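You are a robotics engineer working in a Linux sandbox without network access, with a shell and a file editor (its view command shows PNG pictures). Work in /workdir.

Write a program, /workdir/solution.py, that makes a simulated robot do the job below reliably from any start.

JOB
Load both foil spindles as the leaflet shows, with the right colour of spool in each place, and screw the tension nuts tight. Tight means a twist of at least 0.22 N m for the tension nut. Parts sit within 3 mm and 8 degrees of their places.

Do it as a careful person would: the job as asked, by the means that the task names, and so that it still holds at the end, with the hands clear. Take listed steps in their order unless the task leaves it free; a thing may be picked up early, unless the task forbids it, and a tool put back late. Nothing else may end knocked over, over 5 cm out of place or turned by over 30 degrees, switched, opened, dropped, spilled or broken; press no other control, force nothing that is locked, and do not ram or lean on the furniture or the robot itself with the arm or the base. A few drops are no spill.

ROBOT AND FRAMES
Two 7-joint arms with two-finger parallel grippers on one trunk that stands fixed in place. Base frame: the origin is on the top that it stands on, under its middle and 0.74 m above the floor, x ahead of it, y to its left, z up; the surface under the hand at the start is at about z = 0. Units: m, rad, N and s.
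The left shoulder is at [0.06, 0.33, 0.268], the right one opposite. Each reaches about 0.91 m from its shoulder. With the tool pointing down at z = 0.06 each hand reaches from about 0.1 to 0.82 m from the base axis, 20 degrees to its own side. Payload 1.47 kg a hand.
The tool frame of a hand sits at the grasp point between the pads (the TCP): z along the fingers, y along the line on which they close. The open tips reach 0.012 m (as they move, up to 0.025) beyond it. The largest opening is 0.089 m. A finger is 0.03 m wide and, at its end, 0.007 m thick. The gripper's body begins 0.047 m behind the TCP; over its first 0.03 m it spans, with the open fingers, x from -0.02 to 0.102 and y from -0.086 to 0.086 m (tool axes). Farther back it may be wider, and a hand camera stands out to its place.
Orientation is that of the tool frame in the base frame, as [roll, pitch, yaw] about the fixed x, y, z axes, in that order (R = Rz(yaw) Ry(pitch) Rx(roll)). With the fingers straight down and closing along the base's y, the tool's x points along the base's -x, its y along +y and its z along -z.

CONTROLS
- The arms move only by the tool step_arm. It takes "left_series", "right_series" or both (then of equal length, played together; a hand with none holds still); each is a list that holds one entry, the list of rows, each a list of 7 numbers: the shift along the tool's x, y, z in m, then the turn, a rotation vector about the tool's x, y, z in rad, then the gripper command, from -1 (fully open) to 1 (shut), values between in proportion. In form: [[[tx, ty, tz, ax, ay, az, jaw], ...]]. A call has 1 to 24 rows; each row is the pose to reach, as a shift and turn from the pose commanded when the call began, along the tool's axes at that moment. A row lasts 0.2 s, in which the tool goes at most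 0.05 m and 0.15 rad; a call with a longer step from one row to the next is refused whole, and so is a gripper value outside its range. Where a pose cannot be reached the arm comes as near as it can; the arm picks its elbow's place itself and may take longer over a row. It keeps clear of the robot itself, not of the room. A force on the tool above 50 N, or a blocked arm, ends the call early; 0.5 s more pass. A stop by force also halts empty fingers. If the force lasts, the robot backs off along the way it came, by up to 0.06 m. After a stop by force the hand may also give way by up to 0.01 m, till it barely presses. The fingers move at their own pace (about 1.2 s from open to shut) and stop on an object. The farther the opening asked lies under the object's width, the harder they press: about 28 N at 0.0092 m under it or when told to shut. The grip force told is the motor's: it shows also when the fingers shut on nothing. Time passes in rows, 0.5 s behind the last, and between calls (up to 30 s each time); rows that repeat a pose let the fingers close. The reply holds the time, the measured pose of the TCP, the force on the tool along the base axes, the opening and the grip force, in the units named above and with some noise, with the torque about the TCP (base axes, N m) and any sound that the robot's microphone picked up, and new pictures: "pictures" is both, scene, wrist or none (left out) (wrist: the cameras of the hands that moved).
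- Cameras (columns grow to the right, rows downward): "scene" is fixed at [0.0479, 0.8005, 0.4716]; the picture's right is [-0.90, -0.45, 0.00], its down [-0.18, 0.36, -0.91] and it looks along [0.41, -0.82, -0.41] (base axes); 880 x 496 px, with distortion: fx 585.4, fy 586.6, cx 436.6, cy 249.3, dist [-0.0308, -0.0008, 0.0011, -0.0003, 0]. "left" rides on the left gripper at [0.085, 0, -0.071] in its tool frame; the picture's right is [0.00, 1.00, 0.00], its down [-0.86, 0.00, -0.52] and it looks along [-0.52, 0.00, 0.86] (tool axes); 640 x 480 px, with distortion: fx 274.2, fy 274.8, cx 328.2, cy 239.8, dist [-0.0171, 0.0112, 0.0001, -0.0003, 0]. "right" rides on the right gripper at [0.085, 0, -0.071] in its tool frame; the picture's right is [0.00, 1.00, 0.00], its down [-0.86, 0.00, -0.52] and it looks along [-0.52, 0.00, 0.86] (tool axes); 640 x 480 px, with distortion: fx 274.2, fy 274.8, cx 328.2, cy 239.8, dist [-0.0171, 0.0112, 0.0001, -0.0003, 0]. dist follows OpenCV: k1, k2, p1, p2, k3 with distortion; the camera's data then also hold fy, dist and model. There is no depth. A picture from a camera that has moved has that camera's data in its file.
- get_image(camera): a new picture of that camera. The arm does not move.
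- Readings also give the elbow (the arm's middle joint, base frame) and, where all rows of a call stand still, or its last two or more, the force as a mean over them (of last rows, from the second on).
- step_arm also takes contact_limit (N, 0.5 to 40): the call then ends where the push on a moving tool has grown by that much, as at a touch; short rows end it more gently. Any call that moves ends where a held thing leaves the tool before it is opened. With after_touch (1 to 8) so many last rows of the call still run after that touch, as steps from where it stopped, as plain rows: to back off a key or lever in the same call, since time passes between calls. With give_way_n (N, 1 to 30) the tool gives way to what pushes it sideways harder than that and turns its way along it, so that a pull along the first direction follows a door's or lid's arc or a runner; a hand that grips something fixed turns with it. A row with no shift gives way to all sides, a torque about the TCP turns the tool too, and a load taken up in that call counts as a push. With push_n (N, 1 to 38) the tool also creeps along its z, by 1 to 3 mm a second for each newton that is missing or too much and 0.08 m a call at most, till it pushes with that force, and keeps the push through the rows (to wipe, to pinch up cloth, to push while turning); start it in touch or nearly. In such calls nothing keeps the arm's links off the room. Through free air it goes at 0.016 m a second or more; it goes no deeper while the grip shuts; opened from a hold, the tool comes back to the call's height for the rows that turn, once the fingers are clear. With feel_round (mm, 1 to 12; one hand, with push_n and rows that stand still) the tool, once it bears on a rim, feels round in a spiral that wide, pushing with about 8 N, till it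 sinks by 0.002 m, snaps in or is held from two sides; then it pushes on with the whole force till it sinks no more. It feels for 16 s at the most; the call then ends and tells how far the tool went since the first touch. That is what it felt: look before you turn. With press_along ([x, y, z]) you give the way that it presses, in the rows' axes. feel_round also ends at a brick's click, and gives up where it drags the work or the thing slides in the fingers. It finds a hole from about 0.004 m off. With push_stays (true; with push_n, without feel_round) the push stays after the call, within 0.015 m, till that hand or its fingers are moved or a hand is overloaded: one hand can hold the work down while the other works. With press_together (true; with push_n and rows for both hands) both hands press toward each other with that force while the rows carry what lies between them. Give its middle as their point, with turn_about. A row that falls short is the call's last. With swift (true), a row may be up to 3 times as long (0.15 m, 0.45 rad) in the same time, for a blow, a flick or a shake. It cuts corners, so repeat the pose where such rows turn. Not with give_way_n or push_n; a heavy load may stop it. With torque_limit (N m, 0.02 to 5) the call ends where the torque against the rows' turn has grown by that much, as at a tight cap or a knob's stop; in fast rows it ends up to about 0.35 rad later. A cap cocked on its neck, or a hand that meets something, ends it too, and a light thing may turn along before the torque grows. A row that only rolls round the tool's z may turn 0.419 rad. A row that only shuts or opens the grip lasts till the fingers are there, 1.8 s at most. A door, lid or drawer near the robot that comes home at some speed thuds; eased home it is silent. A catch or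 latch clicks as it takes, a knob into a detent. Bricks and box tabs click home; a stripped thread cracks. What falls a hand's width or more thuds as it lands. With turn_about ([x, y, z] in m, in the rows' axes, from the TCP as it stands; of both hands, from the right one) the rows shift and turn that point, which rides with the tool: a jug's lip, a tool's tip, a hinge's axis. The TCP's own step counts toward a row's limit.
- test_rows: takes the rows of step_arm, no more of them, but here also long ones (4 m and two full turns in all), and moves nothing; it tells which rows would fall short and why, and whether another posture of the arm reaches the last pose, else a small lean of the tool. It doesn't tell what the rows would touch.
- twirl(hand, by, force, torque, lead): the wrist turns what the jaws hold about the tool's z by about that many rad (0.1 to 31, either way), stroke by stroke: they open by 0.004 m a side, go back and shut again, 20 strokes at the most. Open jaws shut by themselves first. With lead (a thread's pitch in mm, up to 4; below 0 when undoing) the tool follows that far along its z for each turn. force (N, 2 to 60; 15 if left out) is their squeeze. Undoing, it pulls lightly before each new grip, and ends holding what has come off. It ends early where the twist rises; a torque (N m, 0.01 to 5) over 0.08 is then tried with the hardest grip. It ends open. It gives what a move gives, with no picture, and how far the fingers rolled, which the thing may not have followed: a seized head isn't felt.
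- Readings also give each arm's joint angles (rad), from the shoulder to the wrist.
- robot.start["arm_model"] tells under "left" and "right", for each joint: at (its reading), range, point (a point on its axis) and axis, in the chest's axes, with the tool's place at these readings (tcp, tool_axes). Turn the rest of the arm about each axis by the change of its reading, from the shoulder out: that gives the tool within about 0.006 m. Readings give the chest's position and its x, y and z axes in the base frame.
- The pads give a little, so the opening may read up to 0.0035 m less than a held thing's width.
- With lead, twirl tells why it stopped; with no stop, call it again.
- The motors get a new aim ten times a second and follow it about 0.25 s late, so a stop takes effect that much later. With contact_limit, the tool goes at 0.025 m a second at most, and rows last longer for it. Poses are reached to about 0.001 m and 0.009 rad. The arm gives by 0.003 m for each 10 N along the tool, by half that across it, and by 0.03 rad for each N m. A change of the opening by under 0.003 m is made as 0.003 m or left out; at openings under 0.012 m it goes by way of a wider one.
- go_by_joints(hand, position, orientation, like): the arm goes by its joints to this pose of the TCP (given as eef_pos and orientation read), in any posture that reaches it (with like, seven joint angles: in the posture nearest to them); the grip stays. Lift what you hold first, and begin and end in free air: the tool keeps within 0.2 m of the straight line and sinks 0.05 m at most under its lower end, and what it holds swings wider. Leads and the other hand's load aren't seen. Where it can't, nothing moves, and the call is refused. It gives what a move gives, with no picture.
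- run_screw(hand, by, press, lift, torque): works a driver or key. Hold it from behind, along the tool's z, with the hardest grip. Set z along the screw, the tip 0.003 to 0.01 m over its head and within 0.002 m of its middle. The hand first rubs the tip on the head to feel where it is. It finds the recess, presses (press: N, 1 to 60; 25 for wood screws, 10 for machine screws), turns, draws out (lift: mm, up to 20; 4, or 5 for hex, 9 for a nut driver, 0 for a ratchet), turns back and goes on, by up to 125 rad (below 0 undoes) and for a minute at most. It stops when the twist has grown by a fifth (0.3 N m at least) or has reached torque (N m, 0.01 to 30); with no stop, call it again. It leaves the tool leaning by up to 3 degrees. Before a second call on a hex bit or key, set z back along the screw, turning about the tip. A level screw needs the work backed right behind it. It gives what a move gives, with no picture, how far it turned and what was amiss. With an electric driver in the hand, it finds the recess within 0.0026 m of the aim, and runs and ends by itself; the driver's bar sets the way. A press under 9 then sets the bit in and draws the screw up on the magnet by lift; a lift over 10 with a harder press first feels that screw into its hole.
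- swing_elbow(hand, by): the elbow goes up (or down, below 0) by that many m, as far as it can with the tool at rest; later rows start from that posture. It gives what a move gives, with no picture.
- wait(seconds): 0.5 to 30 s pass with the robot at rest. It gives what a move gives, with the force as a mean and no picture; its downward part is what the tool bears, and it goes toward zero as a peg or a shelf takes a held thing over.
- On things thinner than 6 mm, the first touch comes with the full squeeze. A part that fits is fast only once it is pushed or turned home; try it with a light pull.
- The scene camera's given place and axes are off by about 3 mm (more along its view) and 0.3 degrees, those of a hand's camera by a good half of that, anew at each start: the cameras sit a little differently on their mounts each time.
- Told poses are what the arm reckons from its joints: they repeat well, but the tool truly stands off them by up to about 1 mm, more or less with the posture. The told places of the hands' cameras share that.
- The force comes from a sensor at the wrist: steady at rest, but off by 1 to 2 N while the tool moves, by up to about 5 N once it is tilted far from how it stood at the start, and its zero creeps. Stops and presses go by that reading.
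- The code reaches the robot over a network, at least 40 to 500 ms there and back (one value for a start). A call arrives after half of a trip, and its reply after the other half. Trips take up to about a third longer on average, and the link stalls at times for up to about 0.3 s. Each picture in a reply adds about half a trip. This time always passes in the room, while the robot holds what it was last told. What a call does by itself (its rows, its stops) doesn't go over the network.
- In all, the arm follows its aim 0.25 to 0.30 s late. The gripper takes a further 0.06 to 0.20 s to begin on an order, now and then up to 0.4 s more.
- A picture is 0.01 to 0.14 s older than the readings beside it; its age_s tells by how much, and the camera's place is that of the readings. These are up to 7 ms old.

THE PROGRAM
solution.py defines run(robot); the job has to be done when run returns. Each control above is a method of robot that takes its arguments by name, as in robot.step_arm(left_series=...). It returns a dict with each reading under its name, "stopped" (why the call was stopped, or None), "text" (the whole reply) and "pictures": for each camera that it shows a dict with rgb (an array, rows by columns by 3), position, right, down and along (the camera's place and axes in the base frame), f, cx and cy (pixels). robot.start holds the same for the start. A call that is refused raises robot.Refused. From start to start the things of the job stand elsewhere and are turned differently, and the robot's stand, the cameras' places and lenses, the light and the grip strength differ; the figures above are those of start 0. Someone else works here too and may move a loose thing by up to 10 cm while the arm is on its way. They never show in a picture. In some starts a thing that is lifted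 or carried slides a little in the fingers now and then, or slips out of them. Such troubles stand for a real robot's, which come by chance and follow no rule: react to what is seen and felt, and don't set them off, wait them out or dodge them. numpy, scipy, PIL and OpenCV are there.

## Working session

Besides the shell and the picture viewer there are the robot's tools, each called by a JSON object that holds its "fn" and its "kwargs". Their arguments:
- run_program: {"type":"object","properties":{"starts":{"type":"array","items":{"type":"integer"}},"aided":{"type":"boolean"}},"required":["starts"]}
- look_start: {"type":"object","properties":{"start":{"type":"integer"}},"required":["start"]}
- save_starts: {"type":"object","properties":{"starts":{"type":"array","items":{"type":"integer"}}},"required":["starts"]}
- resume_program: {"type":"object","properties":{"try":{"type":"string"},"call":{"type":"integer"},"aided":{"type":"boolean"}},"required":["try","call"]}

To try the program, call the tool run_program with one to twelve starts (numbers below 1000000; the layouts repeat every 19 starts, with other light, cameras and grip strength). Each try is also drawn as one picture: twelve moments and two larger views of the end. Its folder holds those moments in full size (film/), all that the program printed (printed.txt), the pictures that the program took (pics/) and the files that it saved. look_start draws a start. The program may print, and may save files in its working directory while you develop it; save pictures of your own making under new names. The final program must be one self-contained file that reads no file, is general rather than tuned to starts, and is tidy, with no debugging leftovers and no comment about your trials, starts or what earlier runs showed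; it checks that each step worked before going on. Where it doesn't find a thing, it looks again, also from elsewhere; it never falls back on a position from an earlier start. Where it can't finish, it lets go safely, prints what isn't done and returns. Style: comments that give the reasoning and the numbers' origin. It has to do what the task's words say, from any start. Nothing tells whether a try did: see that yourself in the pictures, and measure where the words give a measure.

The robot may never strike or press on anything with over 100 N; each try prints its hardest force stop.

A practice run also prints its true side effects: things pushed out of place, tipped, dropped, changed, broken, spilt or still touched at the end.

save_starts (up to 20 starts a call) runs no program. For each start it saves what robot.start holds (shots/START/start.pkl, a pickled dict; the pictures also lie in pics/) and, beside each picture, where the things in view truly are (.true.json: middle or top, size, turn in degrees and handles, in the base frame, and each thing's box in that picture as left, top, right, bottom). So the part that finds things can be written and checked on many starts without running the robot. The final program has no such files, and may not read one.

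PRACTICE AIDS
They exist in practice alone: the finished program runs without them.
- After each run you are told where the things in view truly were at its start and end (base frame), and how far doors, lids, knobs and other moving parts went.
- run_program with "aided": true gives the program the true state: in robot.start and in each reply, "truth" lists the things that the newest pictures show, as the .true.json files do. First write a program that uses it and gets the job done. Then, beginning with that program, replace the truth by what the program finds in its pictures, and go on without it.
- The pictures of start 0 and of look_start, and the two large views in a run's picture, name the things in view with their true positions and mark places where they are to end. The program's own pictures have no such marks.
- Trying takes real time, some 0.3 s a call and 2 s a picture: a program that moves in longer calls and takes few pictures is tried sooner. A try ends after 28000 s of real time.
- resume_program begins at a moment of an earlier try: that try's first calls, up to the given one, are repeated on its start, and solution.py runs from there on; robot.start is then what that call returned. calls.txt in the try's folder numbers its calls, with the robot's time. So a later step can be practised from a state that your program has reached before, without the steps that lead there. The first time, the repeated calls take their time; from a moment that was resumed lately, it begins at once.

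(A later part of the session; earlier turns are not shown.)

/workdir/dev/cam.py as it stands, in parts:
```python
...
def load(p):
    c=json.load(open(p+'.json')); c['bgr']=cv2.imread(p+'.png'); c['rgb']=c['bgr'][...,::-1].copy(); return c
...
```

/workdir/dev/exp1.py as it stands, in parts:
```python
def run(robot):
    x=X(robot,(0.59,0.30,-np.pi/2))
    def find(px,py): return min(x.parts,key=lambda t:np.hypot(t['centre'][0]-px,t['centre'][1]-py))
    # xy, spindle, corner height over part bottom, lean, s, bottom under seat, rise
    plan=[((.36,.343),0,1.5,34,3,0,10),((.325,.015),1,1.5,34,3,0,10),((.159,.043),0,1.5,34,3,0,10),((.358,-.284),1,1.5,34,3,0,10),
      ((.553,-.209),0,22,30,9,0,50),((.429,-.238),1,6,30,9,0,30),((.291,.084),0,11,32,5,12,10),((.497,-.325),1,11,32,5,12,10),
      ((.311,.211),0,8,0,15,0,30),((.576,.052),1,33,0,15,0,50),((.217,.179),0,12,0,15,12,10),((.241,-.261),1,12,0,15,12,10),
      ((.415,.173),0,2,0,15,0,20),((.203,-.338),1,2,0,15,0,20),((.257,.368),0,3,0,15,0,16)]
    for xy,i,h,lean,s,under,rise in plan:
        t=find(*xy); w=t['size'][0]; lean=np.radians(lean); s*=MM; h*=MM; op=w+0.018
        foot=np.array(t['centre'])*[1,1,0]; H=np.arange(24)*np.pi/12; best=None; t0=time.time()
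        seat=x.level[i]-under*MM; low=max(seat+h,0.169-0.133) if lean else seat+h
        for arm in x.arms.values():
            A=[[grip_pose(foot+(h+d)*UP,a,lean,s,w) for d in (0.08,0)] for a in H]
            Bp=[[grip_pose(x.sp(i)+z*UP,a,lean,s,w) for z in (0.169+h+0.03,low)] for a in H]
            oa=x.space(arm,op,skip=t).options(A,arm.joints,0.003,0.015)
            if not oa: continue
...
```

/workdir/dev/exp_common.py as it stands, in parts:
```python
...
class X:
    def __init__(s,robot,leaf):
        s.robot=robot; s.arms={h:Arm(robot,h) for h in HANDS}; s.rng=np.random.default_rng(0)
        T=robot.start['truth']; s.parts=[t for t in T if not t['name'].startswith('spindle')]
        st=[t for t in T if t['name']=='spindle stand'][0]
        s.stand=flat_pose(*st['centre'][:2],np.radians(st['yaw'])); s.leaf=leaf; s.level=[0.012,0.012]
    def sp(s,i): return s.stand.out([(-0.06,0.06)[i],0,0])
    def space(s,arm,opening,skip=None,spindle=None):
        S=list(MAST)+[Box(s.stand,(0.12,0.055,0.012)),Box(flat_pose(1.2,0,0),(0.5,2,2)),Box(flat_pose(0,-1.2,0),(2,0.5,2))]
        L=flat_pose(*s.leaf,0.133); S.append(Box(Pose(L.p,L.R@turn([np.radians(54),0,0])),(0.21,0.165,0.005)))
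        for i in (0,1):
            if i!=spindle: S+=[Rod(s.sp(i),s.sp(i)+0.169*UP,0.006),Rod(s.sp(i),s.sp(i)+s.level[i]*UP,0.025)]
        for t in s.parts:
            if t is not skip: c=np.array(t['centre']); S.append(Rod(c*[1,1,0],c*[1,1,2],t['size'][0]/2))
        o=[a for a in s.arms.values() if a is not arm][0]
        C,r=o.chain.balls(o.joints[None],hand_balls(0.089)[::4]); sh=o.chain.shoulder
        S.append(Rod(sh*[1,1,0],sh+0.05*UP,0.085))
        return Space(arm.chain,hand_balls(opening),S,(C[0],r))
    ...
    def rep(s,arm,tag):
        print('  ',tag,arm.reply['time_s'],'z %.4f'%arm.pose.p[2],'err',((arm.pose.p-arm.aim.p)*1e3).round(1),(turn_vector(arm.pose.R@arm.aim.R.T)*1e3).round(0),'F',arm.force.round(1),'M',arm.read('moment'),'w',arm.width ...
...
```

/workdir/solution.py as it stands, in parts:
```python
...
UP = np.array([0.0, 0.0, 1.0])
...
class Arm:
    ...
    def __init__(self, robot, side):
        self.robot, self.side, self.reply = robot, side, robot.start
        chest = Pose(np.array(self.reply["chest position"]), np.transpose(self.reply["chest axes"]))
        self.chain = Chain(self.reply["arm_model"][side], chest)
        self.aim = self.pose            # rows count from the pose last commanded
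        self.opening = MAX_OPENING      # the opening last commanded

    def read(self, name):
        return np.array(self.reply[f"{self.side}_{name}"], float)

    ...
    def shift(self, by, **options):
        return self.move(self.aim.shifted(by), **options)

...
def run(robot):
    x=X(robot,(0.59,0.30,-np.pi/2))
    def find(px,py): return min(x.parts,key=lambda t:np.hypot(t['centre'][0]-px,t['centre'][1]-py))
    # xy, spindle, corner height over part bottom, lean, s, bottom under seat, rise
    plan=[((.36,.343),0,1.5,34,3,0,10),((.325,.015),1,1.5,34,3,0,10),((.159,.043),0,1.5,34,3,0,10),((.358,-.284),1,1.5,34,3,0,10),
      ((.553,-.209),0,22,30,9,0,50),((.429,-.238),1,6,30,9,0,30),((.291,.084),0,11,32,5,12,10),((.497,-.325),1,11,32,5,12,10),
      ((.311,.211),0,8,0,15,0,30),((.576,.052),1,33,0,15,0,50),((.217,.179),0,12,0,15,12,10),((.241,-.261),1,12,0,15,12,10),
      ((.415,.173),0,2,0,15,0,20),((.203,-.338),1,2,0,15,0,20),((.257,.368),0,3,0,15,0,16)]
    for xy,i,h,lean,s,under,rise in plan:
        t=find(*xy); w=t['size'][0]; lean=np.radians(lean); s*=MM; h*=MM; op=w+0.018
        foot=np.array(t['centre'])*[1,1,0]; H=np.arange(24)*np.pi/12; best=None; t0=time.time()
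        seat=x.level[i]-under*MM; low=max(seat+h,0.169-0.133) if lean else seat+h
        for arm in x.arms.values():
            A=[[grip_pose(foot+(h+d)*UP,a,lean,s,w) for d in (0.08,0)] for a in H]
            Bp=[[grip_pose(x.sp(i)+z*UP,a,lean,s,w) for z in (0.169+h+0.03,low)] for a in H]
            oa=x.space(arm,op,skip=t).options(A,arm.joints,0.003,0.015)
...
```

```bash
cd /workdir; grep -v -e travel -e hover -e ' up ' -e ' open ' -e ' down ' -e lift runs/005_start2/printed.txt | cut -c1-150 | head -50
```

```text
brake disc 0 left cost 0.49 plan 0.5s
   shut 9.0 z 0.0299 err [-0.6 -0.3  0. ] [1. 4. 2.] F [-0.1  0.2  0.2] M [-0.04 -0.04  0.03] w 0.038 27.7 
   above 15.5 z 0.2031 err [-0.2 -0.7  0.2] [ 2.  4. -2.] F [-0.   0.1 -0.3] M [-0.05 -0.02  0.04] w 0.038 27.7 
     truth [([0.439, 0.024, 0.178], 0)] [0.4398 0.0249 0.    ]
   on 18.7 z 0.1786 err [0. 0. 0.] [0. 0. 0.] F [-0.2  0.3 -0.3] M [-0.05 -0.03  0.03] w 0.038 28.0 stopped in row 12 (left hand): the force on the to
   seat 19.8 z 0.1781 err [0. 0. 0.] [0. 0. 0.] F [-0.5  0.5 -0.1] M [-0.03  0.01  0.02] w 0.038 27.5 stopped in row 2 (left hand): the force on the t
brake disc 1 right cost 0.79 plan 0.5s
   shut 35.9 z 0.0301 err [0.  0.1 0.2] [ 2. -0. -2.] F [ 0.1  0.2 -0.6] M [0.02 0.   0.01] w 0.0367 27.1 
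   above 42.5 z 0.2025 err [-0.1 -0.3 -0.4] [ 4. -0.  5.] F [ 0.3 -0.2 -0.3] M [0.1  0.01 0.04] w 0.0367 27.1 
     truth [([0.449, -0.095, 0.177], 0)] [ 0.4482 -0.0949  0.    ]
   on 45.6 z 0.1797 err [0. 0. 0.] [0. 0. 0.] F [ 0.5 -0.5 -0.5] M [0.11 0.04 0.07] w 0.0367 26.6 stopped in row 11 (right hand): the force on the too
   seat 46.7 z 0.1794 err [0. 0. 0.] [0. 0. 0.] F [ 0.  -0.2 -0.3] M [ 0.03 -0.03  0.02] w 0.0367 27.0 stopped in row 1 (right hand): the force on the
end cone 0 left cost 0.88 plan 0.5s
   shut 62.6 z 0.0298 err [0.1 0.2 0.3] [-4. -3.  2.] F [-0.4  0.2 -0.5] M [-0.07 -0.02  0.05] w 0.0416 27.1 
   above 67.8 z 0.2023 err [-0.3  0.3 -0.2] [ 2.  0. -2.] F [-0.4  0.2 -0.9] M [-0.06 -0.09  0.08] w 0.0416 27.6 
     truth [([0.44, 0.025, 0.183], 0)] [0.4398 0.0249 0.    ]
   on 71.0 z 0.1781 err [0. 0. 0.] [0. 0. 0.] F [-0.8  0.7 -0.6] M [-0.03 -0.05  0.04] w 0.0416 27.4 stopped in row 11 (left hand): the force on the t
   seat 72.1 z 0.1782 err [0. 0. 0.] [0. 0. 0.] F [-0.8  0.9 -0.3] M [-0.07 -0.04  0.06] w 0.0416 27.0 stopped in row 1 (left hand): the force on the 
end cone 1 left cost 0.72 plan 0.5s
   shut 88.2 z 0.0298 err [ 0.4 -0.5  0.3] [ 2.  1. -3.] F [-0.2  0.3  0.1] M [-0.02 -0.05  0.  ] w 0.0416 27.7 
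   above 93.1 z 0.2024 err [-0.   0.2 -0.1] [-0.  5. -3.] F [-0.1  0.1 -0.5] M [-0.02 -0.03 -0.02] w 0.0416 27.4 
     truth [([0.448, -0.094, 0.184], 0)] [ 0.4482 -0.0949  0.    ]
   on 96.8 z 0.1736 err [ 0.3 -1.7  1.1] [-4.  2. -4.] F [ 1.2 -2.4  0.6] M [-0.06 -0.05  0.  ] w 0.0416 27.2 
   seat 102.5 z 0.0642 err [ 0.3 -1.3  1.2] [-6.  1. -4.] F [ 0.9 -3.5  1.2] M [-0.09 -0.06 -0.02] w 0.0412 27.6 
wide foil spool 0 right cost 0.51 plan 0.5s
   shut 118.6 z 0.0491 err [0.5 0.7 0. ] [ 3.  1. -3.] F [ 0.2 -0.3 -0.1] M [0.01 0.   0.03] w 0.05 27.5 
   above 123.4 z 0.2222 err [-0.3 -0.2  0.1] [ 2. -0.  2.] F [ 0.4 -0.1 -1.4] M [0.03 0.01 0.03] w 0.05 27.2 
     truth [([0.44, 0.024, 0.198], 0)] [0.4398 0.0249 0.    ]
   on 127.1 z 0.1924 err [ 0.2 -0.1  0.3] [ 2. -0.  2.] F [ 0.5 -0.2 -1. ] M [0.02 0.04 0.04] w 0.05 27.1 
   seat 132.5 z 0.0848 err [0. 0. 0.] [0. 0. 0.] F [0.4 0.4 0. ] M [ 0.06 -0.04  0.02] w 0.05 27.6 stopped in row 13 (right hand): the force on the to
narrow foil spool 1 left cost 0.54 plan 0.5s
   shut 151.1 z 0.0335 err [ 0.3 -0.   0.4] [-3. -2.  0.] F [-0.3  0.1  0.3] M [ 0.01 -0.06  0.02] w 0.05 26.8 
   above 155.9 z 0.2064 err [0.2 0.5 0.3] [0. 2. 1.] F [-0.2 -0.2 -0.4] M [ 0.04 -0.04  0.02] w 0.05 26.6 
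     truth [([0.448, -0.094, 0.188], 0)] [ 0.4482 -0.0949  0.    ]
   on 159.7 z 0.1763 err [-0.   0.2  0.2] [0. 2. 1.] F [-0.3 -0.  -0.3] M [ 0.02 -0.06  0.03] w 0.05 26.8 
   seat 165.1 z 0.0694 err [0. 0. 0.] [0. 0. 0.] F [-1.9  0.8  6.1] M [ 0.08 -0.02  0.03] w 0.05 27.2 stopped in row 14 (left hand): the force on the 
double cone 0 right cost 0.70 plan 0.4s
   shut 182.1 z 0.0393 err [0.1 0.4 0.3] [-3. -0. -1.] F [-0.2 -0.4 -0.2] M [ 0.07 -0.03  0.05] w 0.0416 27.1 
   above 186.9 z 0.2123 err [0.1 0.1 0.3] [-1.  4.  2.] F [ 0.1  0.2 -0.5] M [-0.03  0.02  0.01] w 0.0416 27.0 
     truth [([0.44, 0.025, 0.19], 0)] [0.4398 0.0249 0.    ]
   on 190.6 z 0.1824 err [-0.2  1.1  0.4] [5. 4. 3.] F [ 0.   2.6 -0. ] M [0.07 0.   0.01] w 0.0416 27.7 
   seat 194.4 z 0.1137 err [0. 0. 0.] [0. 0. 0.] F [-0.4  1.   1. ] M [0.05 0.05 0.04] w 0.0416 27.2 stopped in row 9 (right hand): the force on the t
double cone 1 right cost 0.71 plan 0.4s
   shut 209.7 z 0.0392 err [-0.  -0.1  0.2] [3. 1. 0.] F [ 0.4  0.1 -0.2] M [-0.03  0.03  0.  ] w 0.042 27.0 
   above 214.3 z 0.2119 err [-0.3 -0.5 -0.1] [ 2.  0. -0.] F [ 0.3 -0.3 -0.9] M [ 0.07 -0.01  0.04] w 0.042 26.7 
     truth [([0.448, -0.095, 0.19], 0)] [ 0.4482 -0.0949  0.    ]
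   on 218.0 z 0.1816 err [-0.2 -0.9 -0.4] [-1.  1. -2.] F [-0.3 -3.  -0.2] M [0.   0.   0.02] w 0.042 27.1 
   seat 222.5 z 0.0951 err [0. 0. 0.] [0. 0. 0.] F [ 0.1 -0.6 -0.6] M [0.04 0.02 0.03] w 0.042 27.6 stopped in row 11 (right hand): the force on the t
narrow foil spool 0 left cost 0.68 plan 0.4s
   shut 236.7 z 0.0312 err [ 0.5 -0.1  0.6] [-1.  1. -4.] F [-0.6 -0.2  1.5] M [ 0.09 -0.02  0.01] w 0.0496 27.5 
```

View /workdir/runs/005_start2/film.png

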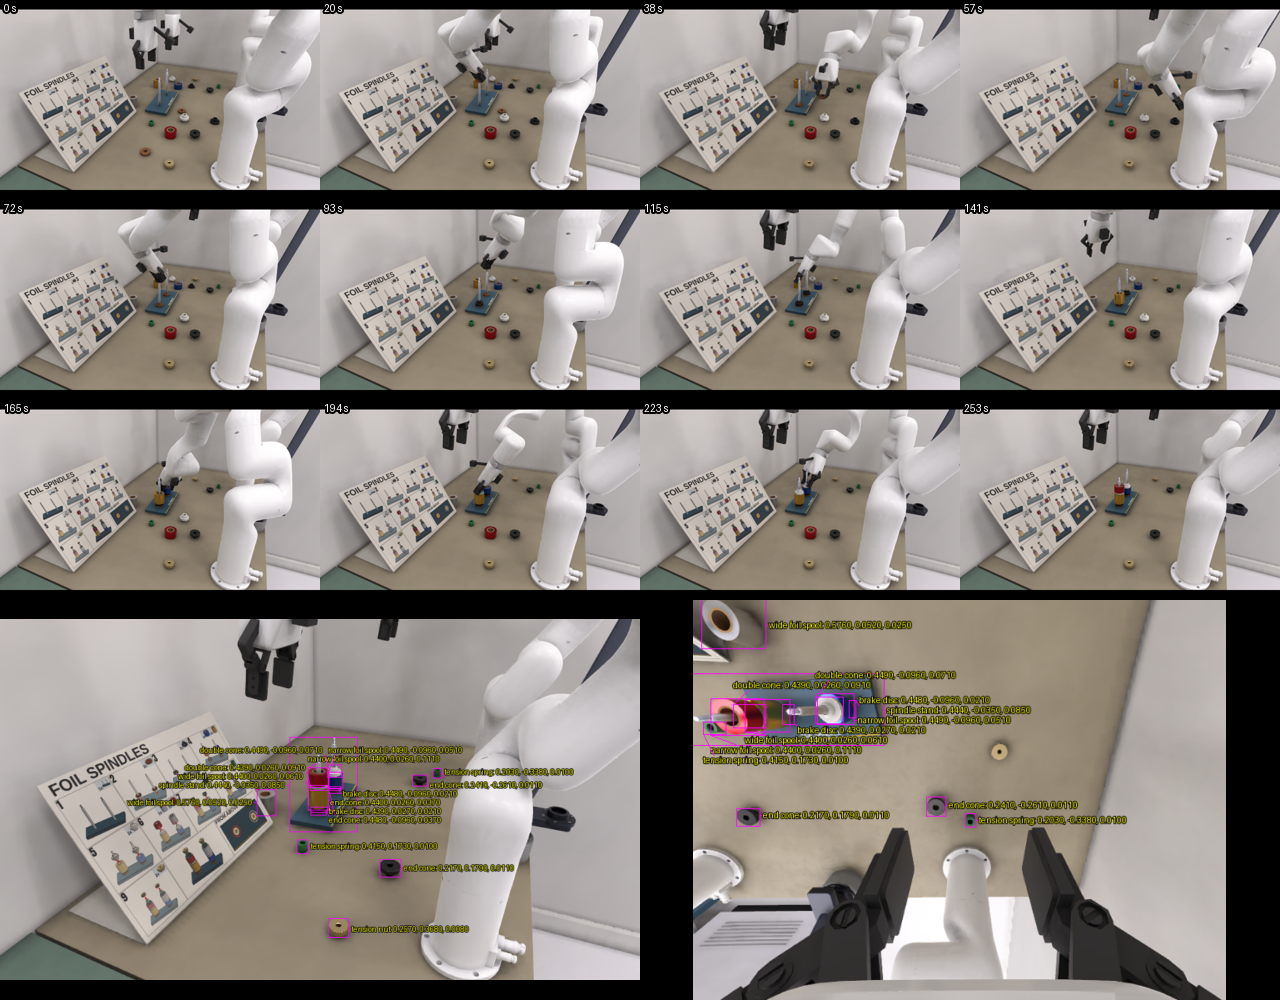

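```bash
cd /workdir; grep -i -e thud -e sound runs/005_start2/printed.txt | cut -c1-250; ls runs/005_start2/pics/*.png | grep -v scene | tail -n +3 | tr '\n' ' '; cat > dev/crops.py <<'E'
import sys,cv2,numpy as np
# crops.py out cols scale x0 y0 x1 y1 files...
out,cols,sc=sys.argv[1],int(sys.argv[2]),float(sys.argv[3]); x0,y0,x1,y1=map(int,sys.argv[4:8])
ims=[]
for f in sys.argv[8:]:
    im=cv2.resize(cv2.imread(f)[y0:y1,x0:x1],None,fx=sc,fy=sc,interpolation=cv2.INTER_CUBIC)
    cv2.putText(im,f.split('/')[-1][:-4],(3,14),0,0.5,(0,0,255),1); ims.append(im)
while len(ims)%cols: ims.append(np.zeros_like(ims[0]))
cv2.imwrite(out,np.vstack([np.hstack(ims[i:i+cols]) for i in range(0,len(ims),cols)]))
E
python3 dev/crops.py dev/a.png 4 2 215 190 435 400 $(ls runs/005_start2/pics/*.png | grep -v scene | tail -n +3 | sed -n '1,3p;10,11p;15,16p;18p;26,27p;34,35p')
```

```text
   open 21.3 z 0.1783 err [0.2 0.  0.2] [ 1. -0.  1.] F [-0.2  0.1 -0.4] M [-0.05 -0.02  0.02] w 0.0561 0.1 heard: thud
   open 48.2 z 0.1791 err [-0.3  0.9 -0.3] [ 0.  1. -0.] F [ 0.  -0.4 -0.3] M [ 0.08 -0.03  0.02] w 0.0561 0.0 heard: thud
runs/005_start2/pics/002_left.png runs/005_start2/pics/010_left.png runs/005_start2/pics/012_left.png runs/005_start2/pics/014_left.png runs/005_start2/pics/018_right.png runs/005_start2/pics/026_right.png runs/005_start2/pics/028_right.png runs/005_start2/pics/030_right.png runs/005_start2/pics/034_left.png runs/005_start2/pics/042_left.png runs/005_start2/pics/044_left.png runs/005_start2/pics/046_left.png runs/005_start2/pics/051_left.png runs/005_start2/pics/059_left.png runs/005_start2/pics/061_left.png runs/005_start2/pics/063_left.png runs/005_start2/pics/067_right.png runs/005_start2/pics/075_right.png runs/005_start2/pics/077_right.png runs/005_start2/pics/079_right.png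 runs/005_start2/pics/084_left.png runs/005_start2/pics/091_left.png runs/005_start2/pics/093_left.png runs/005_start2/pics/095_left.png runs/005_start2/pics/100_right.png runs/005_start2/pics/107_right.png runs/005_start2/pics/109_right.png runs/005_start2/pics/111_right.png runs/005_start2/pics/114_right.png runs/005_start2/pics/121_right.png runs/005_start2/pics/123_right.png runs/005_start2/pics/125_right.png runs/005_start2/pics/128_left.png runs/005_start2/pics/135_left.png runs/005_start2/pics/137_left.png runs/005_start2/pics/139_left.png 
```

View /workdir/dev/a.png

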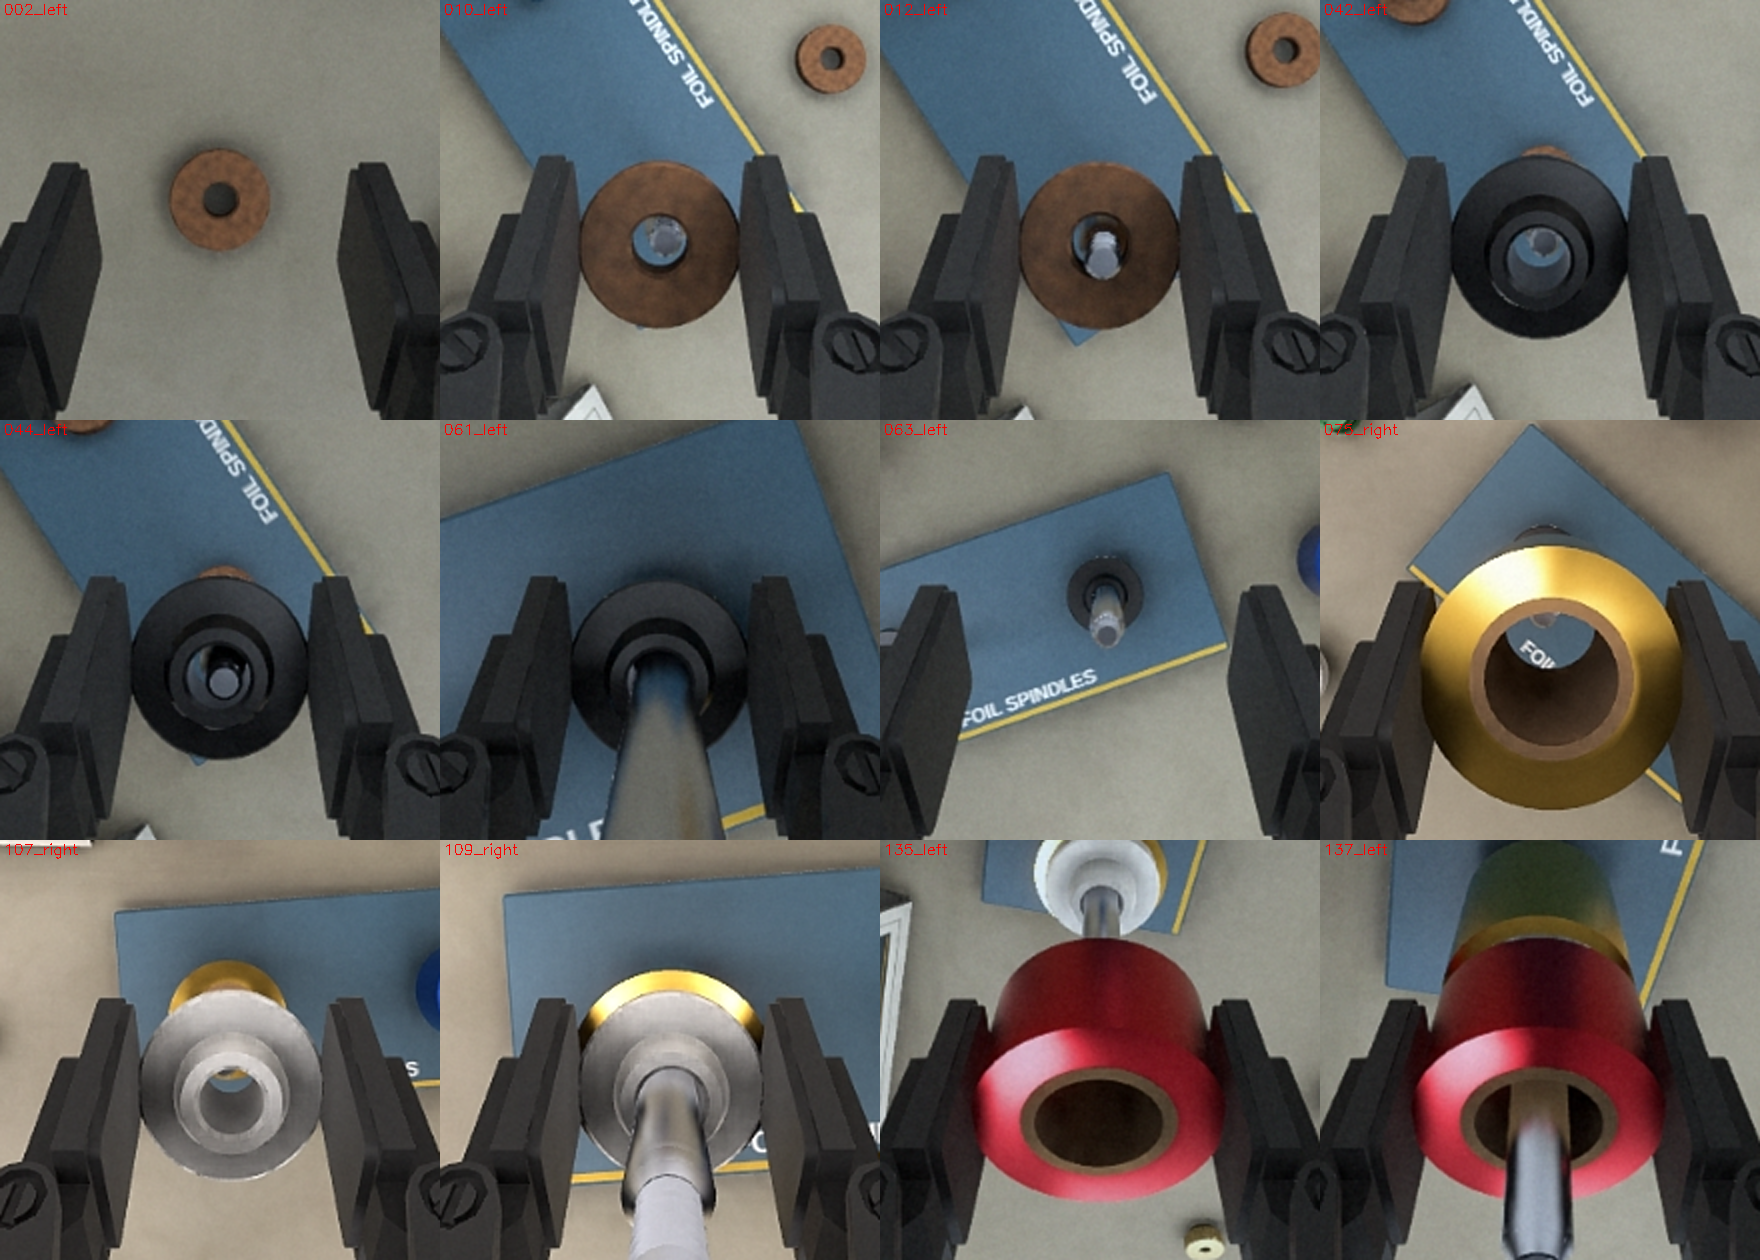

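```bash
cd /workdir; python3 - <<'E'
import pickle
d=pickle.load(open('shots/2/start.pkl','rb'))
open('dev/exp_model.py','w').write('MODEL='+repr(d['arm_model'])+'\n')
s=open('dev/exp_common.py').read()
s=s.replace("def __init__(s,robot,leaf):","def __init__(s,robot,leaf,T=None):\n        print(robot.start.keys()); robot.start.setdefault('arm_model',MODEL)").replace("T=robot.start['truth'];","T=T or robot.start['truth'];").replace("(-0.06,0.06)","(-0.061,0.061)").replace("0.012,0.012","0.016,0.016").replace("0.055,0.012","0.055,0.016")
open('dev/exp_common.py','w').write(s)
s=open('dev/exp1.py').read()
s=s.replace("x=X(robot,(0.59,0.30,-np.pi/2))","""T=[dict(name='spindle stand',centre=[.444,-.035,0],yaw=-86)]+[dict(name=n,centre=c,size=[w]) for n,c,w in [('wide foil spool',[0.576, 0.052, 0.025],.05),('end cone',[0.217, 0.179, 0.011],.042),('end cone',[0.241, -0.261, 0.011],.042),('tension spring',[0.415, 0.173, 0.01],.024),('tension spring',[0.203, -0.338, 0.01],.024),('tension nut',[0.257, 0.368, 0.008],.034)]]
    x=X(robot,(0.60,0.325,-np.pi/2),T); x.level=[0.126,0.076]""").replace("in plan:","in plan[9:]:").replace("((.576,.052),1,33,0,15,0,50)","((.576,.052),1,22,30,9,0,50)")
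s+='''
    arm.shift(-0.02*UP,step=0.001,rest=3,contact_limit=4,pictures='both'); x.rep(arm,'touch')
    def tr(): print('     truth',[(u['name'],u['centre'],u['yaw'],u['tilt']) for u in robot.get_image(camera='scene')['truth'] if u['name']=='spindle stand' or u['centre'][2]>0.14 and u['centre'][1]>0])
    tr()
    for k in range(5):
        arm.reply=robot.twirl(hand=arm.side,by=(6.28,20)[k>0],lead=1.25,torque=0.3); x.rep(arm,'twirl'); print(arm.joints,[k for k in arm.reply if not k.startswith(('left','right'))]); tr()
        if arm.reply['stopped']: break
'''
open('dev/exp2.py','w').write(s)
E
cat src/10* src/40* src/50* dev/exp_model.py dev/exp_common.py dev/exp2.py > solution.py
```

```text
(no output)
```

{"fn": "resume_program", "kwargs": {"try": "005_start2", "call": 120, "aided": true}}

```text
start 2: the program crashed; ended at 369 s after 57 calls; force stops 0; side effects: none; picture: runs/006_start2/film.png
truly, at the start (base frame, m): spindle stand middle [0.444, -0.035, 0.085], turned -86.0 degrees; brake disc middle [0.36, 0.343, 0.005], turned -30.0 degrees; end cone middle [0.159, 0.043, 0.011], turned -55.0 degrees; wide foil spool middle [0.553, -0.209, 0.025], turned 108.0 degrees; double cone middle [0.291, 0.084, 0.017], turned -24.0 degrees; narrow foil spool middle [0.311, 0.211, 0.015], turned -163.0 degrees; end cone middle [0.217, 0.179, 0.011], turned -72.0 degrees; tension spring middle [0.415, 0.173, 0.01], turned 36.0 degrees; brake disc middle [0.325, 0.015, 0.005], turned -164.0 degrees; end cone middle [0.358, -0.284, 0.011], turned -9.0 degrees; narrow foil spool middle [0.429, -0.238, 0.015], turned -19.0 degrees; double cone middle [0.497, -0.325, 0.017], turned -152.0 degrees; wide foil spool middle [0.576, 0.052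, 0.025], turned 17.0 degrees; end cone middle [0.241, -0.261, 0.011], turned -93.0 degrees; tension spring middle [0.203, -0.338, 0.01], turned -94.0 degrees; tension nut middle [0.257, 0.368, 0.008], turned 121.0 degrees
truly, at the end (base frame, m): spindle stand middle [0.444, -0.035, 0.085], turned -86.0 degrees; brake disc middle [0.439, 0.027, 0.021], turned -53.0 degrees; end cone middle [0.44, 0.026, 0.037], turned 26.0 degrees; wide foil spool middle [0.44, 0.026, 0.061], turned 139.0 degrees; double cone middle [0.44, 0.026, 0.091], turned -54.0 degrees; narrow foil spool middle [0.44, 0.026, 0.111], turned 168.0 degrees; end cone middle [0.44, 0.027, 0.125], turned -102.0 degrees; tension spring middle [0.44, 0.026, 0.146], turned 21.0 degrees; brake disc middle [0.448, -0.096, 0.021], turned -167.0 degrees; end cone middle [0.448, -0.096, 0.037], turned 0.0 degrees; narrow foil spool middle [0.449, -0.096, 0.051], turned -4.0 degrees; double cone middle [0.449, -0.096, 0.071], turned -122.0 degrees; wide foil spool middle [0.449, -0.096, 0.101], turned -12.0 degrees; end cone middle [0.449, -0.097, 0.125], turned -73.0 degrees; tension spring middle [0.203, -0.338, 0.01], turned -94.0 degrees; tension nut middle [0.257, 0.368, 0.008], turned 121.0 degrees
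.75] dq 0.012
   above 330.4 z 0.2093 err [0.2 0.2 0.6] [-4.  2.  2.] F [-0.3 -0.5 -0.8] M [ 0.08 -0.07  0.  ] w 0.0407 26.6 
     truth [([0.448, -0.095, 0.184], 180)] [ 0.4483 -0.0959  0.    ]
   on 334.1 z 0.1799 err [ 0.1 -0.6  1.2] [-7.  1. -0.] F [ 0.6 -2.7  0.4] M [-0.03 -0.12  0.01] w 0.0407 26.9 
   seat 336.6 z 0.1506 err [ 0.1 -1.   1.9] [-6. -2. -0.] F [ 0.6 -2.5  1.7] M [ 0.02 -0.16  0.01] w 0.0407 27.0 
   open 338.1 z 0.1482 err [-0.4  0.1 -0.5] [ 4.  2. -0.] F [-0.4 -1.1  0.8] M [ 0.09 -0.09  0.  ] w 0.0601 0.0 
   up 339.5 z 0.2347 err [0.3 0.1 0. ] [-2. -2. -0.] F [-0.5 -0.6 -0.3] M [ 0.09 -0.08  0.  ] w 0.0601 0.1 
  travel 1 1 0.01 q [ 0.  -0.6  0.   2.1  0.   1.5  0. ] dq 0.007
tension spring 0 left cost 0.33 plan 0.3s
  travel 1 1 0.01 q [ 0.37 -0.07  0.05  2.51  0.01  0.71 -0.63] dq 0.072
   hover 345.4 z 0.1070 err [-0.2  0.   0.1] [-3. -0.  1.] F [-0.6 -0.4 -0.2] M [ 0.09 -0.14  0.  ] w 0.042 0.1 
   down 348.5 z 0.0268 err [ 0.4 -0.2 -0.1] [-3. -0.  1.] F [-0.2 -0.2 -0.4] M [ 0.05 -0.04  0.01] w 0.042 0.2 
   shut 350.0 z 0.0269 err [ 0.3 -0.2 -0. ] [-3. -0.  1.] F [-0.5 -0.3 -0.2] M [ 0.04 -0.09  0.01] w 0.0239 28.3 
   lift 351.8 z 0.1074 err [-0.2  0.4  0.5] [-3. -0.  1.] F [-0.5 -0.5 -0.9] M [ 0.08 -0.09 -0.01] w 0.0239 27.6 
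  travel 2 2 0.01 q [ 0.69  0.06 -0.02  1.98  0.    1.1  -0.63] dq 0.096
   above 357.5 z 0.2007 err [-0.2  0.3  0.8] [-3.  3.  2.] F [-0.4 -0.5 -0.8] M [ 0.1  -0.08  0.  ] w 0.0239 27.6 
     truth [([0.439, 0.026, 0.184], 0)] [0.4397 0.0259 0.    ]
   on 361.2 z 0.1705 err [-0.1  0.2  0.6] [-3.  3.  2.] F [-0.6 -0.4 -0.6] M [ 0.05 -0.1   0.01] w 0.0239 27.7 
   seat 362.9 z 0.1628 err [0.1 0.4 0.9] [-3.  3.  2.] F [-0.4 -0.3 -0.1] M [ 0.1  -0.06  0.01] w 0.0239 27.9 
   open 364.6 z 0.1628 err [0.1 0.3 0.9] [-0. -6.  2.] F [-0.5 -0.5 -0.2] M [ 0.08 -0.11  0.01] w 0.0416 0.0 
   up 366.1 z 0.2266 err [-0.   0.3  0.7] [-0. -6.  2.] F [-0.4 -0.4 -0.5] M [ 0.06 -0.06  0.  ] w 0.0416 0.1 
  travel 1 1 0.01 q [ 0.  -0.6  0.   2.1  0.   1.5  0. ] dq 0.003
Traceback (most recent call last):
  File "solution.py", line 523, in run
    c,arm,A,qa,Bp,qb=best; print(t['name'],i,arm.side,'cost %.2f plan %.1fs'%(c,time.time()-t0))
    ^^^^^^^^^^^^^^^^
TypeError: cannot unpack non-iterable NoneType object
```

```bash
cd /workdir; head -1 runs/006_start2/printed.txt; tail -2 runs/006_start2/calls.txt; sed -i 's/in plan\[9:\]/in plan[14:]/; s/x.level=\[0.126,0.076\]/x.level=[0.136,0.136]; x.parts=x.parts[-2:]/' dev/exp2.py; cat src/10* src/40* src/50* dev/exp_model.py dev/exp_common.py dev/exp2.py > solution.py
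```

```text
dict_keys(['stopped', 'text', 'time_s', 'left_eef_pos', 'left_orientation', 'left_contact_force', 'left_moment', 'left_gripper_width', 'left_grip_force', 'left_joint angles', 'left_elbow', 'right_eef_pos', 'right_orientation', 'right_contact_force', 'right_moment', 'right_gripper_width', 'right_grip_force', 'right_joint angles', 'right_elbow', 'chest position', 'chest axes', 'truth', 'pictures', 'arm_model'])
176 366.1 s step_arm
177 368.7 s go_by_joints
```

{"fn": "resume_program", "kwargs": {"try": "006_start2", "call": 177, "aided": true}}

```text
start 2: the program crashed; ended at 383 s after 8 calls; force stops 0; side effects: spindle nut0 is still touched; picture: runs/007_start2/film.png
truly, at the start (base frame, m): spindle stand middle [0.444, -0.035, 0.085], turned -86.0 degrees; brake disc middle [0.36, 0.343, 0.005], turned -30.0 degrees; end cone middle [0.159, 0.043, 0.011], turned -55.0 degrees; wide foil spool middle [0.553, -0.209, 0.025], turned 108.0 degrees; double cone middle [0.291, 0.084, 0.017], turned -24.0 degrees; narrow foil spool middle [0.311, 0.211, 0.015], turned -163.0 degrees; end cone middle [0.217, 0.179, 0.011], turned -72.0 degrees; tension spring middle [0.415, 0.173, 0.01], turned 36.0 degrees; brake disc middle [0.325, 0.015, 0.005], turned -164.0 degrees; end cone middle [0.358, -0.284, 0.011], turned -9.0 degrees; narrow foil spool middle [0.429, -0.238, 0.015], turned -19.0 degrees; double cone middle [0.497, -0.325, 0.017], turned -152.0 degrees; wide foil spool middle [0.576, 0.052, 0.025], turned 17.0 degrees; end cone middle [0.241, -0.261, 0.011], turned -93.0 degrees; tension spring middle [0.203, -0.338, 0.01], turned -94.0 degrees; tension nut middle [0.257, 0.368, 0.008], turned 121.0 degrees
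truly, at the end (base frame, m): spindle stand middle [0.444, -0.035, 0.085], turned -86.0 degrees; brake disc middle [0.439, 0.027, 0.021], turned -53.0 degrees; end cone middle [0.44, 0.026, 0.037], turned 26.0 degrees; wide foil spool middle [0.44, 0.026, 0.061], turned 139.0 degrees; double cone middle [0.44, 0.026, 0.091], turned -54.0 degrees; narrow foil spool middle [0.44, 0.026, 0.111], turned 168.0 degrees; end cone middle [0.44, 0.027, 0.125], turned -102.0 degrees; tension spring middle [0.44, 0.026, 0.146], turned 21.0 degrees; brake disc middle [0.448, -0.096, 0.021], turned -167.0 degrees; narrow foil spool middle [0.449, -0.096, 0.051], turned -4.0 degrees; wide foil spool middle [0.449, -0.096, 0.101], turned -12.0 degrees; end cone middle [0.449, -0.097, 0.125], turned -73.0 degrees; tension spring middle [0.203, -0.338, 0.01], turned -94.0 degrees; tension nut middle [0.258, 0.368, 0.088], turned 121.0 degrees; tension nut middle [0.364, -0.398, 0.008], turned 31.0 degrees; white coupling middle [0.357, 0.615, 0.009], turned -90.0 degrees
dict_keys(['stopped', 'text', 'time_s', 'left_eef_pos', 'left_orientation', 'left_contact_force', 'left_moment', 'left_gripper_width', 'left_grip_force', 'left_joint angles', 'left_elbow', 'right_eef_pos', 'right_orientation', 'right_contact_force', 'right_moment', 'right_gripper_width', 'right_grip_force', 'right_joint angles', 'right_elbow', 'chest position', 'chest axes', 'truth', 'pictures', 'arm_model'])
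tension nut 0 left cost 2.37 plan 0.2s
  travel 1 2 0.01 q [-1.64 -0.64  1.08  2.71 -2.41 -0.91 -0.63] dq 0.039
   hover 376.0 z 0.1072 err [-0.5  0.1 -0.2] [ 1. -2.  3.] F [-0.6 -0.5 -0.4] M [ 0.08 -0.1  -0.01] w 0.0517 0.0 
   down 379.3 z 0.0278 err [-0.1 -0.1  0.4] [ 1. -2.  3.] F [-0.8 -0.5 -0.1] M [ 0.08 -0.14  0.  ] w 0.0517 0.2 
   shut 380.9 z 0.0279 err [-0.1  0.   0.5] [ 1. -2.  3.] F [-0.8 -0.4  0.2] M [ 0.06 -0.12  0.  ] w 0.034 27.8 
   lift 382.6 z 0.1081 err [ 0.3 -0.1  0.7] [ 1. -2.  3.] F [-0.4 -0.4 -0.8] M [ 0.07 -0.07 -0.01] w 0.034 27.9 
Traceback (most recent call last):
  File "solution.py", line 527, in run
    x.travel(arm,qb); arm.move(Bp[0].shifted(-0.026*UP),rest=3,pictures='both'); x.rep(arm,'above')
    ~~~~~~~~^^^^^^^^
  File "solution.py", line 495, in travel
    for c in sp.legs(a,b): arm.go(c); n+=1
                           ~~~~~~^^^
  File "solution.py", line 461, in go
    self.reply = self.robot.go_by_joints(
                 ~~~~~~~~~~~~~~~~~~~~~~~^
Refused: it found no way there; nothing moved
```

```bash
cd /workdir; sed -i 's/(.257,.368)/(.364,-.398)/; s/\[0.257, 0.368, 0.008\]/[0.364,-0.398,0.008]/' dev/exp2.py; cat src/10* src/40* src/50* dev/exp_model.py dev/exp_common.py dev/exp2.py > solution.py
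```

```text
(no output)
```

{"fn": "resume_program", "kwargs": {"try": "006_start2", "call": 177, "aided": true}}

```text
start 2: the program ran to its end; ended at 555 s after 17 calls; force stops 0; side effects: none; picture: runs/008_start2/film.png
truly, at the start (base frame, m): spindle stand middle [0.444, -0.035, 0.085], turned -86.0 degrees; brake disc middle [0.36, 0.343, 0.005], turned -30.0 degrees; end cone middle [0.159, 0.043, 0.011], turned -55.0 degrees; wide foil spool middle [0.553, -0.209, 0.025], turned 108.0 degrees; double cone middle [0.291, 0.084, 0.017], turned -24.0 degrees; narrow foil spool middle [0.311, 0.211, 0.015], turned -163.0 degrees; end cone middle [0.217, 0.179, 0.011], turned -72.0 degrees; tension spring middle [0.415, 0.173, 0.01], turned 36.0 degrees; brake disc middle [0.325, 0.015, 0.005], turned -164.0 degrees; end cone middle [0.358, -0.284, 0.011], turned -9.0 degrees; narrow foil spool middle [0.429, -0.238, 0.015], turned -19.0 degrees; double cone middle [0.497, -0.325, 0.017], turned -152.0 degrees; wide foil spool middle [0.576, 0.052, 0.025], turned 17.0 degrees; end cone middle [0.241, -0.261, 0.011], turned -93.0 degrees; tension spring middle [0.203, -0.338, 0.01], turned -94.0 degrees; tension nut middle [0.257, 0.368, 0.008], turned 121.0 degrees
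truly, at the end (base frame, m): spindle stand middle [0.444, -0.035, 0.085], turned -86.0 degrees; brake disc middle [0.439, 0.027, 0.021], turned -53.0 degrees; end cone middle [0.44, 0.026, 0.037], turned 25.0 degrees; wide foil spool middle [0.44, 0.026, 0.061], turned 139.0 degrees; double cone middle [0.439, 0.026, 0.091], turned -54.0 degrees; narrow foil spool middle [0.44, 0.026, 0.111], turned 168.0 degrees; end cone middle [0.44, 0.026, 0.125], turned -102.0 degrees; tension spring middle [0.44, 0.026, 0.146], turned 21.0 degrees; brake disc middle [0.448, -0.096, 0.021], turned -167.0 degrees; end cone middle [0.448, -0.096, 0.037], turned 0.0 degrees; narrow foil spool middle [0.449, -0.096, 0.051], turned -4.0 degrees; double cone middle [0.449, -0.096, 0.071], turned -122.0 degrees; wide foil spool middle [0.449, -0.097, 0.101], turned -12.0 degrees; end cone middle [0.449, -0.097, 0.125], turned -73.0 degrees; tension spring middle [0.203, -0.338, 0.01], turned -94.0 degrees; tension nut middle [0.257, 0.368, 0.008], turned 121.0 degrees
 0.43 plan 0.2s
  travel 1 1 0.01 q [-0.22 -0.34 -0.    2.76 -0.    0.72  0.57] dq 0.006
   hover 373.2 z 0.1074 err [-0.2  0.2 -0. ] [ 0. -3.  0.] F [ 0.4 -0.8 -0.4] M [ 0.07  0.07 -0.01] w 0.0521 0.1 
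   down 376.4 z 0.0277 err [0.1 0.  0.3] [ 0. -3.  0.] F [ 0.2 -0.6 -0.9] M [ 0.07  0.04 -0.01] w 0.0521 0.1 
   shut 378.1 z 0.0278 err [0.  0.1 0.4] [ 2. -5.  0.] F [ 0.4 -0.6 -0.6] M [ 0.09  0.05 -0.02] w 0.0328 28.0 
   lift 379.8 z 0.1078 err [-0.3  0.   0.4] [ 0. -3.  0.] F [ 0.5 -0.6 -1.4] M [0.07 0.09 0.  ] w 0.0328 27.9 
  travel 2 2 0.01 q [ 0.69  0.17  0.07  1.84 -0.01  1.13  1.29] dq 0.023
   above 385.0 z 0.2006 err [-0.5 -0.2  0.2] [ 0. -3. -1.] F [ 0.3 -0.2 -1.9] M [ 0.07  0.02 -0.01] w 0.0328 28.2 
     truth [] [0.4397 0.0259 0.    ]
   touch 388.0 z 0.1909 err [0. 0. 0.] [0. 0. 0.] F [-0.5  2.7 -0.8] M [ 0.04  0.08 -0.02] w 0.0328 28.6 stopped in row 11 (right hand): the force on the tool changed by as much as was asked; the commanded pose now lies on the row's line, as far along as the tool got
     truth [('spindle stand', [0.444, -0.035, 0.085], -86.0, 0), ('tension spring', [0.44, 0.026, 0.146], 21.0, 0)]
   twirl 417.2 z 0.1895 err [-0.1  0.2 -1.4] [-5. -2.  7.] F [ 0.1 -0.5 -1. ] M [ 0.08  0.04 -0.02] w 0.0504 0.1 fingers rolled: 6.283 | strokes: 3
[ 0.606  0.204  0.162  1.906 -0.04   1.033  1.302] ['stopped', 'text', 'time_s', 'chest position', 'chest axes', 'fingers rolled', 'strokes', 'truth', 'pictures']
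     truth [('spindle stand', [0.444, -0.035, 0.085], -86.0, 0), ('tension spring', [0.44, 0.026, 0.146], 21.0, 0)]
   twirl 483.0 z 0.1853 err [ 0.2  0.2 -5.6] [  -21.     6. -1388.] F [ 0.4 -0.5 -0.5] M [ 0.04  0.07 -0.01] w 0.05 0.1 fingers rolled: 17.104 | strokes: 6
[ 0.665  0.22   0.098  1.89  -0.023  1.049  2.686] ['stopped', 'text', 'time_s', 'chest position', 'chest axes', 'fingers rolled', 'strokes', 'truth', 'pictures']
     truth [('spindle stand', [0.444, -0.035, 0.085], -86.0, 0), ('tension spring', [0.44, 0.026, 0.146], 21.0, 0)]
   twirl 554.9 z 0.1819 err [ 1.   0.1 -9. ] [ -7.  12. 577.] F [-0.1 -0.4 -0.8] M [ 0.06 -0.03 -0.03] w 0.0491 0.0 fingers rolled: 14.364 | strokes: 7 | stopped: the twist at the wrist rose to the torque asked for
[ 0.489  0.23   0.284  1.897 -0.07   1.037  0.75 ] ['stopped', 'text', 'time_s', 'chest position', 'chest axes', 'fingers rolled', 'strokes', 'truth', 'pictures']
     truth [('spindle stand', [0.444, -0.035, 0.085], -86.0, 0), ('tension spring', [0.44, 0.026, 0.146], 21.0, 0)]
```

```bash
cd /workdir; ls runs/008_start2/pics/*.png runs/008_start2/film
```

```text
runs/008_start2/pics/221_right.png
runs/008_start2/pics/228_right.png
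runs/008_start2/pics/228_scene.png
runs/008_start2/pics/229_right.png
runs/008_start2/pics/229_scene.png
runs/008_start2/pics/230_scene.png
runs/008_start2/pics/233_scene.png
runs/008_start2/pics/236_scene.png
runs/008_start2/pics/239_scene.png

runs/008_start2/film:
00_366s.png
01_385s.png
02_388s.png
03_388s.png
04_417s.png
05_417s.png
06_417s.png
07_483s.png
08_483s.png
09_555s.png
10_555s.png
11_555s.png
```

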